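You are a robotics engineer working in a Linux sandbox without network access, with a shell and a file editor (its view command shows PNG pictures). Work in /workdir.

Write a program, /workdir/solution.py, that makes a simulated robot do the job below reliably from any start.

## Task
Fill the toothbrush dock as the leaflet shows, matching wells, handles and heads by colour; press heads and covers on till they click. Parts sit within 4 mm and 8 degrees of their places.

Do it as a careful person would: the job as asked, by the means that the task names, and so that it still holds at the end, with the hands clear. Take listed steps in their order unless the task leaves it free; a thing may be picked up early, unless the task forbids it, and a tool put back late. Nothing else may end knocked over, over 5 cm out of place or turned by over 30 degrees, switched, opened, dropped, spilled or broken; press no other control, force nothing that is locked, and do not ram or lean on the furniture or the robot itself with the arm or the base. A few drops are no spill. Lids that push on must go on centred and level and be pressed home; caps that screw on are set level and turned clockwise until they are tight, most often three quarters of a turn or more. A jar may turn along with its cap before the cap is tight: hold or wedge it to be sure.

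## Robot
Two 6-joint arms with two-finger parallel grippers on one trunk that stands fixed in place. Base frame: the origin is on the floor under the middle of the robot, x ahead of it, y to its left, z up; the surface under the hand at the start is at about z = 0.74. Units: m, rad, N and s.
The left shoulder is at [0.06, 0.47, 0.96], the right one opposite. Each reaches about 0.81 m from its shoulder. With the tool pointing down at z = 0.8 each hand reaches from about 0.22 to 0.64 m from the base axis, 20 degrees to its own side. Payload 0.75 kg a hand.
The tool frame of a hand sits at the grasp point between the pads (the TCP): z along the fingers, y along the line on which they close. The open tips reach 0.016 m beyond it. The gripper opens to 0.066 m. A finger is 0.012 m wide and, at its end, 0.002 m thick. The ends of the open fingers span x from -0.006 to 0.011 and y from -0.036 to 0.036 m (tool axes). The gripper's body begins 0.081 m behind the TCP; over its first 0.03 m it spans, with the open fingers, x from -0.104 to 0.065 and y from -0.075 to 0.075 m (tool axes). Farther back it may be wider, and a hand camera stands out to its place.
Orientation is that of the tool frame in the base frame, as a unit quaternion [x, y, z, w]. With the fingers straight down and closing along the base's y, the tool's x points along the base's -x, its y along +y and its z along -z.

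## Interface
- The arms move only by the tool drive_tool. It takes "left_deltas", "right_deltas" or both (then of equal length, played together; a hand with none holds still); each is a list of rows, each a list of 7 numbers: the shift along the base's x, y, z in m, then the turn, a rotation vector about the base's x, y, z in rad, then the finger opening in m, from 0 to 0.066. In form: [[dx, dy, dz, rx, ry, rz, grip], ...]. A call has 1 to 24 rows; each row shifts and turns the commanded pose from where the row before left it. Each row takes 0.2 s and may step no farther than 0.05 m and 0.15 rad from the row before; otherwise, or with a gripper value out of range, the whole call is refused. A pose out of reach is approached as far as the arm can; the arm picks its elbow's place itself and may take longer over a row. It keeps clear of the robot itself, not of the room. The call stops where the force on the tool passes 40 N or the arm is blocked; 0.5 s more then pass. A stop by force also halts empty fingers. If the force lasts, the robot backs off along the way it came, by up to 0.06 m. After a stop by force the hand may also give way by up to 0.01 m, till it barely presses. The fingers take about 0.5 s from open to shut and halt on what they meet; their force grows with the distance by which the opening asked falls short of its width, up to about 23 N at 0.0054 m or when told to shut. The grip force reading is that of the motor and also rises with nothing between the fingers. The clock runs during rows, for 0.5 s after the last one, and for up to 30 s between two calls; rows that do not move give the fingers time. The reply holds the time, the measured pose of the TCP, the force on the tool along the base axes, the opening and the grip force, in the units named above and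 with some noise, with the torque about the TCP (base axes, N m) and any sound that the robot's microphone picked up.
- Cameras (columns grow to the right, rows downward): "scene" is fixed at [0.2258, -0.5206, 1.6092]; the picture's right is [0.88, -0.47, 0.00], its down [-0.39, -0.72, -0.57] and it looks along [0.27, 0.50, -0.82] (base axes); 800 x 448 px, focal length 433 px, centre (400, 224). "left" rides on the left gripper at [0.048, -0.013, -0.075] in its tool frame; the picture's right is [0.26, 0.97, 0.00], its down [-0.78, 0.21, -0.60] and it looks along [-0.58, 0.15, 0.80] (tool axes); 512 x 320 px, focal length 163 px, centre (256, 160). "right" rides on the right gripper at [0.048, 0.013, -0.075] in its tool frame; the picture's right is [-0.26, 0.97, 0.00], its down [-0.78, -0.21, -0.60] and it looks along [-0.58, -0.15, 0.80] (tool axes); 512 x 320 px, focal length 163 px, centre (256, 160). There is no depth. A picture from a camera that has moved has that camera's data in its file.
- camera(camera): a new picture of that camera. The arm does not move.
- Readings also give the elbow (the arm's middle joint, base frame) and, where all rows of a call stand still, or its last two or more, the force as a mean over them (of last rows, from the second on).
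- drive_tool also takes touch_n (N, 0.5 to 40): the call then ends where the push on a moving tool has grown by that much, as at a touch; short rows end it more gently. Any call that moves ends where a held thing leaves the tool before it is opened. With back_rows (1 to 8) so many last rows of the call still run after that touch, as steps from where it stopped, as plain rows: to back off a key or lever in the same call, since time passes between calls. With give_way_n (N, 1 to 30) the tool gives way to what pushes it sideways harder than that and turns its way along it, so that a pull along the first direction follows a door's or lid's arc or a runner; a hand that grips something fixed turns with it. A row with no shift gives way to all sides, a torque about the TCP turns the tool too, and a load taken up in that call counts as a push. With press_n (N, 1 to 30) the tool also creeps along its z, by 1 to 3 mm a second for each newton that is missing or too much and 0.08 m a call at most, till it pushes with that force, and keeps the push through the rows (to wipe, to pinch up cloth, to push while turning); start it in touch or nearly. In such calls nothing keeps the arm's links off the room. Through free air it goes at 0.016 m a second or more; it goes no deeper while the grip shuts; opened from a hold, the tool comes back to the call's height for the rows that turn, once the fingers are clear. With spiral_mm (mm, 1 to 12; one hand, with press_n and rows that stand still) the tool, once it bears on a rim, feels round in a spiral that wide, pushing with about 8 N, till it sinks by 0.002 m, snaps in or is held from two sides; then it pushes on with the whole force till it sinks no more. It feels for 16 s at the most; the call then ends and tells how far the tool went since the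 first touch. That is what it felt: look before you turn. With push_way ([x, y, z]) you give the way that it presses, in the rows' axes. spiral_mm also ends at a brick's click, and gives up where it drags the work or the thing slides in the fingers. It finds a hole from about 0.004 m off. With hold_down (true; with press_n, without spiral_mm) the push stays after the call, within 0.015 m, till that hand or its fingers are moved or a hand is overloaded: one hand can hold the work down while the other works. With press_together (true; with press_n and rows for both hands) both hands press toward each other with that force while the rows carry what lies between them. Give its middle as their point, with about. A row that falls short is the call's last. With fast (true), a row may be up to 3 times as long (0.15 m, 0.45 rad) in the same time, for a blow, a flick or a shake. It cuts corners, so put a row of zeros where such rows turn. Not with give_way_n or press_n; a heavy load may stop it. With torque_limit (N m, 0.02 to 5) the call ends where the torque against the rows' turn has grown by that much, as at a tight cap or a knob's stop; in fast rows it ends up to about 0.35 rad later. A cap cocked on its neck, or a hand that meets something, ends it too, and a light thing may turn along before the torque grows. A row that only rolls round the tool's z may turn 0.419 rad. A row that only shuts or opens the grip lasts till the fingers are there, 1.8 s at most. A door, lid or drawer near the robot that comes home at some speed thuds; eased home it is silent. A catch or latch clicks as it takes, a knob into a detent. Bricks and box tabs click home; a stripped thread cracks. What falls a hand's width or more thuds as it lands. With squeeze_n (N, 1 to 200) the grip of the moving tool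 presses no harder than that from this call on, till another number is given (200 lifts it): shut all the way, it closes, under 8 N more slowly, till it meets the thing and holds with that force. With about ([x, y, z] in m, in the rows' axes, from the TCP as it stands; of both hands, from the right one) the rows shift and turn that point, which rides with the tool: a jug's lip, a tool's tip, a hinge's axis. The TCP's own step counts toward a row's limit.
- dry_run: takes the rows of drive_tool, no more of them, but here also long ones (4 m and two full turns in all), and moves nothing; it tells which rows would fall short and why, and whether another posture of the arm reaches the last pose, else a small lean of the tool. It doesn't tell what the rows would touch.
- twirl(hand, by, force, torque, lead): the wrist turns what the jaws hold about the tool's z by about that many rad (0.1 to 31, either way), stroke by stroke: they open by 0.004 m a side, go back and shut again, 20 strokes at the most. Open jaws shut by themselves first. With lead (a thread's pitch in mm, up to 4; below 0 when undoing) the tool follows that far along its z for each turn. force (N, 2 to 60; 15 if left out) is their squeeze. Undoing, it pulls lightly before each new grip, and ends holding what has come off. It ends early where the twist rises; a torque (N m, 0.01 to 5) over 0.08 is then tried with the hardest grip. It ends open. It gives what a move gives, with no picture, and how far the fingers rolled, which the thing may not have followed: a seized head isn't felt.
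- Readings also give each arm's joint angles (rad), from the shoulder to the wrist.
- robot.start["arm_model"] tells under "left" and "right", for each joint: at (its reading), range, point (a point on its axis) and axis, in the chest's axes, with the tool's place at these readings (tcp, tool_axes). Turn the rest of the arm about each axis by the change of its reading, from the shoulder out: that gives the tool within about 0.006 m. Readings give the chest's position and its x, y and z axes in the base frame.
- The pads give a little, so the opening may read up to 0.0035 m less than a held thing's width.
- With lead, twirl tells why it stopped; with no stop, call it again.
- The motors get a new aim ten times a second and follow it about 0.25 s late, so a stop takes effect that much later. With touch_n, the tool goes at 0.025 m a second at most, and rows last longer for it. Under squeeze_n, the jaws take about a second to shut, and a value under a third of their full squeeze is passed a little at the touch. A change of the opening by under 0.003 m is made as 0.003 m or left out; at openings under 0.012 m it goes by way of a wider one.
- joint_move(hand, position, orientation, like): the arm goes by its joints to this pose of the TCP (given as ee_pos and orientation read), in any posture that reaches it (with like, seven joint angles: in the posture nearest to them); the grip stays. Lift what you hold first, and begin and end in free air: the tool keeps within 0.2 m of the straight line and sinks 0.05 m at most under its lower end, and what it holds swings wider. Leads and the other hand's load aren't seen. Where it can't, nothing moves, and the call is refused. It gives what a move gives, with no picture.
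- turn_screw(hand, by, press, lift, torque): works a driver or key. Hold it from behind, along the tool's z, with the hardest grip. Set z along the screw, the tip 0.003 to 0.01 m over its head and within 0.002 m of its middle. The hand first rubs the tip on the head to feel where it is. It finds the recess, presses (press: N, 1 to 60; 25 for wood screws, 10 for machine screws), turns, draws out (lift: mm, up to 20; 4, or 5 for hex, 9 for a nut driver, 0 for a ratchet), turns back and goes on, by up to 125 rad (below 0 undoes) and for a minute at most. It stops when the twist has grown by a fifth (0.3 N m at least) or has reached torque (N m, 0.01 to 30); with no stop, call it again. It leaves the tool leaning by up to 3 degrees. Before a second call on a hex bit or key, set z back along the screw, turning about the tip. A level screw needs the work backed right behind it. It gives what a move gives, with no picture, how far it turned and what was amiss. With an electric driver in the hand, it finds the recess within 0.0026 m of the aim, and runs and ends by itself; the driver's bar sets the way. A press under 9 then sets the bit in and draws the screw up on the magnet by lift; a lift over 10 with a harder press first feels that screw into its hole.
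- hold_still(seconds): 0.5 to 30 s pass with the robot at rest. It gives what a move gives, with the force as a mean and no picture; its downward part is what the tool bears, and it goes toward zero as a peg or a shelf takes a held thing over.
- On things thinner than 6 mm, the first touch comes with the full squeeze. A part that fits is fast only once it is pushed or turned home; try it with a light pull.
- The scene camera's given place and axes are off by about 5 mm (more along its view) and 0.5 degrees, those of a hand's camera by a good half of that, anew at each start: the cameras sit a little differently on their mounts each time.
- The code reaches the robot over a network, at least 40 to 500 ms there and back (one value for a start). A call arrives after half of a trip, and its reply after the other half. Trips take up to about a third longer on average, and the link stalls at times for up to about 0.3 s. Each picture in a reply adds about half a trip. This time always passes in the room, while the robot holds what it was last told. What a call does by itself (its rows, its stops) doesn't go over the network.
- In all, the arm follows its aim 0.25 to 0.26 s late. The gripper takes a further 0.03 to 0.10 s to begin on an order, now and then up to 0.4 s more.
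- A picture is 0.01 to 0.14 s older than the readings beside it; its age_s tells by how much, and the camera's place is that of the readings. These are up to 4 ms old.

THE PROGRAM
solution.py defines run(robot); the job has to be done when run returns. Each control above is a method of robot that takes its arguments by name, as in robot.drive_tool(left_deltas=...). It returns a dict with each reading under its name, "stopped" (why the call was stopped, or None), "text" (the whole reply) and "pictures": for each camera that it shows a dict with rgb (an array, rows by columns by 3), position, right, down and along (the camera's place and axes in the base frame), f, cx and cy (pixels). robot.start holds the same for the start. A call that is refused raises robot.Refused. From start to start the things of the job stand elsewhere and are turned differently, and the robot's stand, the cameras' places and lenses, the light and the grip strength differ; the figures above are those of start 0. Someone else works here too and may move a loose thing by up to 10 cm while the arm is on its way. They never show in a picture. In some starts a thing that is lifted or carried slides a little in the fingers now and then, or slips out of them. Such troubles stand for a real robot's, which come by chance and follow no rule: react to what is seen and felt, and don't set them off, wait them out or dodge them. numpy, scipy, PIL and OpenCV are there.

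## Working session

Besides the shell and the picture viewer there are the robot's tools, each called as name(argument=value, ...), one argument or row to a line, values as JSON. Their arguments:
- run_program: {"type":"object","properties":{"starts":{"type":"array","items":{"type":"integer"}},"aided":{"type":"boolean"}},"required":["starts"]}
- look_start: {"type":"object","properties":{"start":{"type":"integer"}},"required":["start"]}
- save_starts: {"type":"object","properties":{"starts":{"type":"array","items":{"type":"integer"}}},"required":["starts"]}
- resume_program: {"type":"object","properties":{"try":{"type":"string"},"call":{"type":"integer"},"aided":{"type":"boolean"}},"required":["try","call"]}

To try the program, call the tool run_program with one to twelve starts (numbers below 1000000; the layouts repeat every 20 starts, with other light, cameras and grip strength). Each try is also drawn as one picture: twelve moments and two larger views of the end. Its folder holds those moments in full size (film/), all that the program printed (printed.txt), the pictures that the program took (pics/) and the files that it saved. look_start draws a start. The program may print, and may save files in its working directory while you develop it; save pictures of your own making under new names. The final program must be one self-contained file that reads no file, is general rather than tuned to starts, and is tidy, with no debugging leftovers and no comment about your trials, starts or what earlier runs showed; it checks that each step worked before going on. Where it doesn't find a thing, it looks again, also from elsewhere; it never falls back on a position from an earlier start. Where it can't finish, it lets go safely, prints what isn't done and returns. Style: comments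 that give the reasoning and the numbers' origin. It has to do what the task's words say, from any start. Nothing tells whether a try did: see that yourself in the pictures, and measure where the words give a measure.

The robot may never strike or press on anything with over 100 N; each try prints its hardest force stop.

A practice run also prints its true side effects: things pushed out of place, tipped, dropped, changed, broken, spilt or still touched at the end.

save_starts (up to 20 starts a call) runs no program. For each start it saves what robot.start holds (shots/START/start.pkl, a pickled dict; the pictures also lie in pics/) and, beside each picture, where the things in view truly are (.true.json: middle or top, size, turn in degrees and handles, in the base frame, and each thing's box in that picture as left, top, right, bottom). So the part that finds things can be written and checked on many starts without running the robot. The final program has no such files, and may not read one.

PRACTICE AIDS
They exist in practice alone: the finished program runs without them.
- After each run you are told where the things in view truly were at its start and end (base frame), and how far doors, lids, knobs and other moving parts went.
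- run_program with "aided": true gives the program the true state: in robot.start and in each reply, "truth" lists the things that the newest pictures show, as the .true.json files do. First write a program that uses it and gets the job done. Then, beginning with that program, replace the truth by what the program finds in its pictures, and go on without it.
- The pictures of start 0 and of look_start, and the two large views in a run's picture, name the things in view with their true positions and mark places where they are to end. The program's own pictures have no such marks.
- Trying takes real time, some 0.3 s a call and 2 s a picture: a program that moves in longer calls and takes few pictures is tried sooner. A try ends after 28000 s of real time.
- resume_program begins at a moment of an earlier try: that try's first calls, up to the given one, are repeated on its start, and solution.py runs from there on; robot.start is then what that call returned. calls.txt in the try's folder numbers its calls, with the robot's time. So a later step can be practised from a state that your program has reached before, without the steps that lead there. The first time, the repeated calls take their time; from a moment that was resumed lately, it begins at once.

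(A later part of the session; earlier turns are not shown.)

run_program(
  starts=[0,7,11,14,402,16],
  aided=true,
)

```text
start 0: the program ran to its end; ended at 2631 s after 1287 calls; force stops 0; side effects: none; picture: runs/029_start0/film.png
truly, at the start (base frame, m): toothbrush dock middle [0.539, 0.015, 0.758], turned -27.0 degrees; blue toothbrush handle middle [0.549, 0.307, 0.817], turned -89.0 degrees; pink toothbrush handle middle [0.548, 0.379, 0.817], turned -89.0 degrees; green toothbrush handle middle [0.55, 0.235, 0.817], turned -89.0 degrees; yellow toothbrush handle middle [0.484, 0.27, 0.817], turned -89.0 degrees; toothpaste pump middle [0.507, 0.124, 0.774], turned 88.0 degrees; blue brush head middle [0.488, -0.24, 0.782], turned -90.0 degrees; brush cover middle [0.428, -0.368, 0.753], turned 179.0 degrees; pink brush head middle [0.488, -0.34, 0.782], turned -90.0 degrees; brush cover middle [0.496, -0.149, 0.758], turned 162.0 degrees; green brush head middle [0.487, -0.19, 0.782], turned -90.0 degrees; brush cover middle [0.521, -0.231, 0.761], turned -171.0 degrees; yellow brush head middle [0.488, -0.29, 0.782], turned -90.0 degrees; brush cover middle [0.433, -0.141, 0.753], turned 20.0 degrees; handle board middle [0.516, 0.306, 0.744], turned -89.0 degrees; brush head board middle [0.52, -0.265, 0.749], turned -90.0 degrees
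truly, at the end (base frame, m): toothbrush dock middle [0.539, 0.015, 0.758], turned -27.0 degrees; blue toothbrush handle middle [0.308, 0.183, 0.754], turned -89.0 degrees; pink toothbrush handle middle [0.486, 0.042, 0.821], turned -121.0 degrees; green toothbrush handle middle [0.534, 0.018, 0.821], turned -136.0 degrees; yellow toothbrush handle middle [0.583, -0.008, 0.821], turned -90.0 degrees; toothpaste pump middle [0.639, -0.037, 0.815], turned 59.0 degrees; blue brush head middle [0.473, -0.243, 0.782], turned -86.0 degrees; brush cover middle [0.534, 0.018, 0.906], turned -29.0 degrees; pink brush head middle [0.486, 0.042, 0.907], turned -95.0 degrees; brush cover middle [0.583, -0.008, 0.906], turned 160.0 degrees; green brush head middle [0.534, 0.018, 0.907], turned -98.0 degrees; brush cover middle [0.504, -0.232, 0.761], turned -167.0 degrees; yellow brush head middle [0.583, -0.008, 0.907], turned -73.0 degrees; brush cover middle [0.486, 0.042, 0.906], turned -136.0 degrees; handle board middle [0.516, 0.306, 0.744], turned -89.0 degrees
looking again, since the blue handle has slipped out
looking again, since the blue handle does not go in
looking again, since the blue handle does not go in
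looking again, since the blue handle does not go in
looking again, since the blue handle does not go in
looking again, since the blue handle does not go in
looking again, since the blue handle does not go in
looking again, since the blue handle does not go in
looking again, since the blue head is not where it was
not done: 1 x handle, 1 x head, 1 x cover

start 7: the program ran to its end; ended at 1905 s after 785 calls; force stops 0; side effects: none; picture: runs/029_start7/film.png
truly, at the start (base frame, m): toothbrush dock middle [0.518, 0.088, 0.758], turned 126.0 degrees; blue toothbrush handle middle [0.55, 0.359, 0.817], turned -96.0 degrees; pink toothbrush handle middle [0.557, 0.431, 0.817], turned -96.0 degrees; green toothbrush handle middle [0.543, 0.288, 0.817], turned -96.0 degrees; yellow toothbrush handle middle [0.481, 0.33, 0.817], turned -96.0 degrees; toothpaste pump middle [0.376, 0.435, 0.757], turned -94.0 degrees; blue brush head middle [0.491, -0.194, 0.782], turned -85.0 degrees; brush cover middle [0.57, -0.268, 0.761], turned 61.0 degrees; pink brush head middle [0.499, -0.294, 0.782], turned -85.0 degrees; brush cover middle [0.384, -0.36, 0.753], turned -135.0 degrees; green brush head middle [0.487, -0.144, 0.782], turned -85.0 degrees; brush cover middle [0.513, -0.363, 0.753], turned -34.0 degrees; yellow brush head middle [0.495, -0.244, 0.782], turned -85.0 degrees; brush cover middle [0.591, -0.4, 0.753], turned 116.0 degrees; brush head board middle [0.525, -0.216, 0.749], turned -85.0 degrees; handle board middle [0.517, 0.363, 0.744], turned -96.0 degrees
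truly, at the end (base frame, m): toothbrush dock middle [0.518, 0.088, 0.758], turned 126.0 degrees; blue toothbrush handle middle [0.585, -0.004, 0.821], turned -63.0 degrees; pink toothbrush handle middle [0.554, 0.039, 0.821], turned -108.0 degrees; green toothbrush handle middle [0.521, 0.085, 0.821], turned -120.0 degrees; yellow toothbrush handle middle [0.488, 0.128, 0.821], turned -126.0 degrees; toothpaste pump middle [0.451, 0.179, 0.815], turned 50.0 degrees; blue brush head middle [0.491, -0.193, 0.782], turned -86.0 degrees; brush cover middle [0.57, -0.266, 0.761], turned 61.0 degrees; pink brush head middle [0.554, 0.039, 0.907], turned -66.0 degrees; brush cover middle [0.554, 0.039, 0.906], turned 148.0 degrees; green brush head middle [0.521, 0.085, 0.907], turned -93.0 degrees; brush cover middle [0.488, 0.128, 0.906], turned 122.0 degrees; yellow brush head middle [0.488, 0.128, 0.907], turned -72.0 degrees; brush cover middle [0.521, 0.085, 0.906], turned -128.0 degrees; handle board middle [0.517, 0.363, 0.744], turned -96.0 degrees
looking again, since a head is missing or out of reach
looking again, since a head is missing or out of reach
looking again, since a head is missing or out of reach
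looking again, since a head is missing or out of reach
looking again, since a head is missing or out of reach
looking again, since a head is missing or out of reach
looking again, since a head is missing or out of reach
looking again, since a head is missing or out of reach
not done: 1 x head, 1 x cover

start 11: the program ran to its end; ended at 2055 s after 941 calls; force stops 0; side effects: none; picture: runs/029_start11/film.png
truly, at the start (base frame, m): toothbrush dock middle [0.528, 0.075, 0.758], turned -111.0 degrees; blue toothbrush handle middle [0.569, 0.37, 0.817], turned -85.0 degrees; pink toothbrush handle middle [0.562, 0.442, 0.817], turned -85.0 degrees; green toothbrush handle middle [0.576, 0.298, 0.817], turned -85.0 degrees; yellow toothbrush handle middle [0.507, 0.328, 0.817], turned -85.0 degrees; toothpaste pump middle [0.432, 0.464, 0.803], turned -48.0 degrees; blue brush head middle [0.488, -0.19, 0.782], turned -90.0 degrees; brush cover middle [0.357, -0.279, 0.753], turned 160.0 degrees; pink brush head middle [0.488, -0.29, 0.782], turned -90.0 degrees; brush cover middle [0.422, -0.164, 0.757], turned -118.0 degrees; green brush head middle [0.488, -0.14, 0.782], turned -90.0 degrees; brush cover middle [0.574, -0.339, 0.757], turned -40.0 degrees; yellow brush head middle [0.488, -0.24, 0.782], turned -90.0 degrees; brush cover middle [0.573, -0.202, 0.76], turned -174.0 degrees; brush head board middle [0.52, -0.215, 0.749], turned -90.0 degrees; handle board middle [0.536, 0.367, 0.744], turned -85.0 degrees
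truly, at the end (base frame, m): toothbrush dock middle [0.528, 0.075, 0.758], turned -111.0 degrees; blue toothbrush handle middle [0.571, 0.182, 0.821], turned -145.0 degrees; pink toothbrush handle middle [0.55, 0.131, 0.821], turned -132.0 degrees; green toothbrush handle middle [0.531, 0.08, 0.821], turned -122.0 degrees; yellow toothbrush handle middle [0.51, 0.029, 0.821], turned -145.0 degrees; toothpaste pump middle [0.486, -0.029, 0.815], turned -86.0 degrees; blue brush head middle [0.767, 0.344, 0.749], turned -30.0 degrees; brush cover middle [0.51, 0.029, 0.906], turned 167.0 degrees; pink brush head middle [0.55, 0.131, 0.907], turned 22.0 degrees; brush cover middle [0.55, 0.131, 0.906], turned -59.0 degrees; green brush head middle [0.531, 0.08, 0.907], turned -84.0 degrees; brush cover middle [0.531, 0.08, 0.906], turned -104.0 degrees; yellow brush head middle [0.51, 0.029, 0.907], turned -12.0 degrees; brush cover middle [0.574, -0.202, 0.761], turned -174.0 degrees; handle board middle [0.536, 0.367, 0.744], turned -85.0 degrees
looking again, since the left arm fell short: stopped in row 7 (left hand): the held thing left the tool; the commanded pose is now the measured one
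looking again, since not all parts are in sight
looking again, since the blue head has slipped out
looking again, since a head is missing or out of reach
looking again, since a head is missing or out of reach
looking again, since a head is missing or out of reach
looking again, since a head is missing or out of reach
looking again, since a head is missing or out of reach
looking again, since a head is missing or out of reach
looking again, since a head is missing or out of reach
not done: 1 x head, 1 x cover

start 14: the program ran to its end; ended at 1684 s after 726 calls; force stops 0; side effects: none; picture: runs/029_start14/film.png
truly, at the start (base frame, m): toothbrush dock middle [0.494, 0.015, 0.758], turned -35.0 degrees; blue toothbrush handle middle [0.565, 0.321, 0.817], turned -94.0 degrees; pink toothbrush handle middle [0.571, 0.392, 0.817], turned -94.0 degrees; green toothbrush handle middle [0.56, 0.249, 0.817], turned -94.0 degrees; yellow toothbrush handle middle [0.497, 0.29, 0.817], turned -94.0 degrees; toothpaste pump middle [0.51, 0.413, 0.811], turned 113.0 degrees; blue brush head middle [0.491, -0.219, 0.782], turned -99.0 degrees; brush cover middle [0.562, -0.18, 0.79], turned -99.0 degrees; pink brush head middle [0.475, -0.318, 0.782], turned -99.0 degrees; brush cover middle [0.554, -0.23, 0.79], turned -99.0 degrees; green brush head middle [0.499, -0.17, 0.782], turned -99.0 degrees; brush cover middle [0.346, -0.164, 0.753], turned 153.0 degrees; yellow brush head middle [0.483, -0.269, 0.782], turned -99.0 degrees; brush cover middle [0.393, -0.08, 0.753], turned 124.0 degrees; brush head board middle [0.519, -0.249, 0.749], turned -99.0 degrees
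truly, at the end (base frame, m): toothbrush dock middle [0.494, 0.015, 0.758], turned -35.0 degrees; blue toothbrush handle middle [0.399, 0.08, 0.821], turned -124.0 degrees; pink toothbrush handle middle [0.443, 0.05, 0.821], turned -137.0 degrees; green toothbrush handle middle [0.489, 0.019, 0.821], turned -138.0 degrees; yellow toothbrush handle middle [0.534, -0.012, 0.821], turned 160.0 degrees; toothpaste pump middle [0.587, -0.048, 0.815], turned 89.0 degrees; blue brush head middle [0.489, -0.223, 0.782], turned -100.0 degrees; brush cover middle [0.443, 0.05, 0.906], turned -24.0 degrees; pink brush head middle [0.443, 0.05, 0.907], turned -87.0 degrees; brush cover middle [0.534, -0.012, 0.906], turned -24.0 degrees; green brush head middle [0.497, -0.173, 0.782], turned -100.0 degrees; brush cover middle [0.346, -0.164, 0.753], turned 153.0 degrees; yellow brush head middle [0.534, -0.012, 0.907], turned -139.0 degrees; brush cover middle [0.393, -0.08, 0.753], turned 124.0 degrees; handle board middle [0.532, 0.323, 0.744], turned -94.0 degrees
looking again, since a head is missing or out of reach
looking again, since a head is missing or out of reach
looking again, since a head is missing or out of reach
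looking again, since a head is missing or out of reach
looking again, since a head is missing or out of reach
looking again, since a head is missing or out of reach
looking again, since a head is missing or out of reach
looking again, since a head is missing or out of reach
not done: 2 x head, 2 x cover

start 402: the program ran to its end; ended at 1893 s after 862 calls; force stops 0; side effects: none; picture: runs/029_start402/film.png
truly, at the start (base frame, m): toothbrush dock middle [0.491, 0.146, 0.758], turned -169.0 degrees; blue toothbrush handle middle [0.555, 0.37, 0.817], turned -93.0 degrees; pink toothbrush handle middle [0.559, 0.442, 0.817], turned -93.0 degrees; green toothbrush handle middle [0.552, 0.298, 0.817], turned -93.0 degrees; yellow toothbrush handle middle [0.488, 0.337, 0.817], turned -93.0 degrees; toothpaste pump middle [0.49, 0.428, 0.811], turned -116.0 degrees; blue brush head middle [0.5, -0.182, 0.782], turned -84.0 degrees; brush cover middle [0.43, -0.161, 0.753], turned -145.0 degrees; pink brush head middle [0.511, -0.281, 0.782], turned -84.0 degrees; brush cover middle [0.47, -0.346, 0.753], turned 96.0 degrees; green brush head middle [0.495, -0.132, 0.782], turned -84.0 degrees; brush cover middle [0.531, -0.38, 0.753], turned 49.0 degrees; yellow brush head middle [0.506, -0.232, 0.782], turned -84.0 degrees; brush cover middle [0.428, -0.238, 0.753], turned -167.0 degrees; brush head board middle [0.535, -0.203, 0.749], turned -84.0 degrees; handle board middle [0.522, 0.372, 0.744], turned -93.0 degrees
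truly, at the end (base frame, m): toothbrush dock middle [0.491, 0.146, 0.758], turned -169.0 degrees; blue toothbrush handle middle [0.604, 0.169, 0.821], turned -112.0 degrees; pink toothbrush handle middle [0.55, 0.159, 0.821], turned -161.0 degrees; green toothbrush handle middle [0.497, 0.147, 0.821], turned -123.0 degrees; yellow toothbrush handle middle [0.441, 0.136, 0.821], turned -117.0 degrees; toothpaste pump middle [0.381, 0.125, 0.815], turned -164.0 degrees; brush cover middle [0.604, 0.169, 0.906], turned 78.0 degrees; pink brush head middle [0.55, 0.159, 0.907], turned 165.0 degrees; brush cover middle [0.441, 0.136, 0.906], turned -114.0 degrees; green brush head middle [0.497, 0.147, 0.907], turned -27.0 degrees; brush cover middle [0.497, 0.147, 0.906], turned 16.0 degrees; yellow brush head middle [0.442, 0.136, 0.907], turned -39.0 degrees; brush cover middle [0.55, 0.159, 0.906], turned 107.0 degrees; handle board middle [0.522, 0.372, 0.744], turned -93.0 degrees
looking again, since the blue head is not where it was
looking again, since the right arm fell short: stopped in row 12 (right hand): the held thing left the tool; the commanded pose is now the measured one
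looking again, since the yellow head has slipped out
looking again, since the cover has slipped out
the dock is filled

start 16: the program ran to its end; ended at 2311 s after 1044 calls; force stops 0; side effects: none; picture: runs/029_start16/film.png
truly, at the start (base frame, m): toothbrush dock middle [0.544, 0.048, 0.758], turned 33.0 degrees; blue toothbrush handle middle [0.568, 0.356, 0.817], turned -96.0 degrees; pink toothbrush handle middle [0.576, 0.428, 0.817], turned -96.0 degrees; green toothbrush handle middle [0.561, 0.284, 0.817], turned -96.0 degrees; yellow toothbrush handle middle [0.499, 0.327, 0.817], turned -96.0 degrees; toothpaste pump middle [0.464, 0.236, 0.803], turned 40.0 degrees; blue brush head middle [0.498, -0.193, 0.782], turned -96.0 degrees; brush cover middle [0.456, -0.086, 0.752], turned 70.0 degrees; pink brush head middle [0.488, -0.293, 0.782], turned -96.0 degrees; brush cover middle [0.596, -0.061, 0.753], turned 30.0 degrees; green brush head middle [0.504, -0.143, 0.782], turned -96.0 degrees; brush cover middle [0.597, -0.421, 0.753], turned -45.0 degrees; yellow brush head middle [0.493, -0.243, 0.782], turned -96.0 degrees; brush cover middle [0.52, -0.298, 0.761], turned 144.0 degrees; brush head board middle [0.528, -0.221, 0.749], turned -96.0 degrees; handle board middle [0.536, 0.359, 0.744], turned -96.0 degrees
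truly, at the end (base frame, m): toothbrush dock middle [0.544, 0.048, 0.758], turned 33.0 degrees; blue toothbrush handle middle [0.376, 0.077, 0.754], turned 19.0 degrees; pink toothbrush handle middle [0.492, 0.016, 0.821], turned -97.0 degrees; green toothbrush handle middle [0.539, 0.045, 0.821], turned -59.0 degrees; yellow toothbrush handle middle [0.586, 0.075, 0.821], turned -72.0 degrees; toothpaste pump middle [0.638, 0.109, 0.815], turned 22.0 degrees; blue brush head middle [0.497, -0.194, 0.782], turned -96.0 degrees; brush cover middle [0.492, 0.016, 0.906], turned 149.0 degrees; pink brush head middle [0.492, 0.016, 0.907], turned -5.0 degrees; brush cover middle [0.596, -0.061, 0.753], turned 30.0 degrees; green brush head middle [0.539, 0.045, 0.907], turned -31.0 degrees; brush cover middle [0.586, 0.075, 0.906], turned -130.0 degrees; yellow brush head middle [0.586, 0.075, 0.907], turned -43.0 degrees; brush cover middle [0.539, 0.045, 0.906], turned -119.0 degrees; handle board middle [0.536, 0.359, 0.744], turned -96.0 degrees
looking again, since the blue handle has slipped out
looking again, since not all parts are in sight
looking again, since a handle is missing or out of reach
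looking again, since a handle is missing or out of reach
looking again, since the blue handle is not where it was
looking again, since the blue handle does not go in
looking again, since the blue handle does not go in
looking again, since the blue handle does not go in
looking again, since the blue handle is not where it was
not done: 1 x handle, 1 x head, 1 x cover
```

```bash
cd /workdir; f(){ grep -vE 'settle|keys|revise|offset|event|vs truth dock' runs/029_start$1/debug.txt | cut -c1-170; }; f 0 | awk '/HARNESS drop blue handle/{p=1} p' | head -42; echo ....; f 7 | grep -E 'HARNESS|^fit|^aside|TROUBLE|survey|final|gone' | head -24 | cut -c1-140
```

```text
HARNESS drop blue handle
  width 0.0
TROUBLE the blue handle has slipped out
blue handle strength 0.69 [387.2  51.  875.8] [ 0.4  0.3 -0.9]
    blue handle [390.8  69.1 867.4] [ 0.4 -0.  -0.9] 371.0 601.0
    blue handle [433.   74.  768.4] [-0.4 -0.1  0.9] 321.0 667.0
  worst fit 0.67 afresh False
survey t 487 16 things; missing []
aside blue handle left t 487 cost 2.69 slant 120 [ 64.1   0.  -26.5] q [ 1.   0.7  1.7 -0.5  1.   2.5] [295.2 119.8 753.5] [0.5 0.9 0. ]
  look blue handle [108 166] | low:
   vs truth blue handle [  4.7  -2.4 -25.9] tilt 156.3/23 [0.76, 0.9] hold 
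  width 26.2
  over 4
  look blue handle [120 205] | low:
   vs truth blue handle [ 5.  21.  -0.3] tilt 90.5/89 [0.816, 0.857] hold [ 66.6  -1.  -27.9]
  look blue handle [139 231] | low:
   vs truth blue handle [ 6.1 22.1  0.3] tilt 87.7/91 [0.733, 0.774] hold 
fit blue handle left t 545 cost 0.90 slant 80 [99.   0.  25.3] q [ 0.8  0.6  2.1 -0.  -1.   0. ]
  look blue handle [175 281] | low:
   vs truth blue handle [ 6.4 21.8  0.3] tilt 87.8/91 [0.733, 0.774] hold 
  width 26.0
  over 4
  look blue handle [212 262] dock [200 321] | low:
   vs truth blue handle [-6.9 -2.3 25.9] tilt 1.6/179 [0.802, 0.942] hold [98.6  1.1 22.9]
  look blue handle [176 250] dock [199 348] | low:
   vs truth blue handle [-6.4 -1.5 26.6] tilt 0.2/180 [0.754, 0.893] hold [97.9  1.  23.3]
  stage 19 [ 2.8 -3.4 26.4] [-1.  -0.1  4.6]
  stage 18 [ 3.4 -3.9 26.3] [0.9 0.  4.3]
  stage 32 [-1.5  0.5 26.9] [ 0.9 -0.9 -2.6]
  look blue handle [170 245] dock [201 348] | low:
   vs truth blue handle [-5.7 -1.8 26.7] tilt 2.2/178 [0.752, 0.892] hold [97.9  0.9 20.3]
  look blue handle [172 245] dock [200 344] | low:
   vs truth blue handle [-6.8 -1.8 26.8] tilt 0.6/179 [0.752, 0.892] hold [98.1  0.9 20.4]
  stage 19 [ 3.9 -2.5 26.8] [ 0.4 -0.1  2. ]
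  stage 18 [ 3.7 -2.6 26.7] [-0.8  0.7  3.7]
  stage 32 [ 0.3  1.5 28.5] [-0.7 -0.8 -2.3]
  look blue handle [174 245] dock [196 347] | low:
   vs truth blue handle [-6.  -2.5 26.6] tilt 2.4/178 [0.753, 0.894] hold [98.8  0.8 16.9]
  look blue handle [168 242] dock [195 342] | low:
   vs truth blue handle [-6.4 -1.9 26.2] tilt 0.1/180 [0.755, 0.894] hold [99.1  0.8 17. ]
  stage 19 [ 1.5 -3.3 25.9] [-1.4  0.5  3.5]
  stage 18 [ 1.6 -3.3 25.8] [-1.6  1.1  3.4]
....
survey t 85 16 things; missing []
fit blue handle left t 85 cost 1.11 slant 40 [65.9  0.  82.8] q [ 0.7  1.   0.7  0.   0.7 -0. ]
HARNESS wrong by 30
  final [-0.5  0.3  0.1] tilt 0.1 clicked False
fit pink handle left t 174 cost 0.16 slant 30 [45.   0.  76.6] q [ 0.7  0.9  1.  -0.   0.8  0.1]
HARNESS wrong by 15 late
  final [-0.2 -0.5  0.3] tilt 0.5 clicked False
fit green handle left t 246 cost 0.07 slant 20 [31.6  0.  82.9] q [ 0.7  0.8  1.1 -0.   0.9  0. ]
  final [-0.4 -0.2  0. ] tilt 0.5 clicked False
fit yellow handle left t 301 cost 0.06 slant 20 [31.6  0.  82.9] q [ 0.7  0.6  1.5 -0.   0.8 -0. ]
HARNESS drop yellow handle
fit yellow handle left t 342 cost 0.00 slant 20 [ 51.4  -6.3 133.3] q [ 0.7  0.5  1.4 -0.   0.9 -0.1]
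  final [-0.5  0.6  0.2] tilt 0.4 clicked False
fit pink head right t 404 cost 0.43 slant 50 [18.1  0.  20.7] q [ 0.7  0.9  0.9  0.4  0.5 -0.4]
HARNESS wrong by 12
  final [-0.5 -0.5  0.2] tilt 0.4 clicked True
fit green head right t 492 cost 0.58 slant 60 [20.  0. 18.] q [ 1.   0.9  1.  -1.   0.5  1.2]
  final [-0.6 -0.4  0.2] tilt 0.1 clicked True
fit yellow head right t 552 cost 0.71 slant 60 [20.  0. 18.] q [ 1.   1.   0.9 -0.8  0.4  1. ]
  final [-0.7 -0.4  0.5] tilt 0.4 clicked True
TROUBLE a head is missing or out of reach
survey t 720 16 things; missing []
TROUBLE a head is missing or out of reach
survey t 823 16 things; missing []
```

```bash
cd /workdir; ls; ls src work | head -120; wc -l src/*.py
```

```text
build.py
pics
runs
shots
solution.py
src
start0
work
src:
a_geometry.py
b_things.py
c_vision.py
d_search.py
e_motion.py
f_planning.py
g_job.py
h_run.py

work:
__pycache__
a.txt
a1.py
a2.py
a3.py
a4.py
a5.py
a6.py
b.txt
dev.py
dv.py
ev.py
ew.py
final_v1.py
fing.pkl
fing.py
fit0.py
fit1.py
fit2.py
fit3.py
kin.py
m0.pkl
m0.png
m1.pkl
m1.png
m2.pkl
m2.png
m3.pkl
m3.png
m4.pkl
m4.png
m5.pkl
m6.pkl
m7.pkl
m_a5.pkl
mont.py
mv1.pkl
mv14.pkl
o1.txt
o2.txt
p_all.py
p_cross.py
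p_one.py
p_press.py
p_probe.py
p_room.py
p_servo.py
p_slip.py
p_survey.py
p_tilt.py
poses_023_start46_left.pkl
poses_023_start46_right.pkl
prof
s_cover.png
s_handle.png
s_head.png
s_pump.png
show.py
sol.py
src_ctx3
src_ctx4
src_ctx5
src_ctx6
src_ctx7
src_ctx8
t1.py
t10.py
t11.py
t12.py
t13.py
t14.py
t15.py
t16.py
t17.py
t18.py
t19.py
t2.py
t20.py
t21.py
t22.py
t3.py
t30.py
t31.py
t4.py
t40.py
t41.py
t42.py
t43.py
t44.py
t45.py
t46.py
t47.py
t48.py
t49.py
t5.py
t50.py
t51.py
t52.pkl
t52.py
t53.py
t54.py
t55.py
t6.py
t60.py
t61.py
t62.py
t63.py
t64.py
t7.py
   155 src/a_geometry.py
   211 src/b_things.py
   436 src/c_vision.py
   299 src/d_search.py
   173 src/e_motion.py
   372 src/f_planning.py
   631 src/g_job.py
     4 src/h_run.py
  2281 total
```

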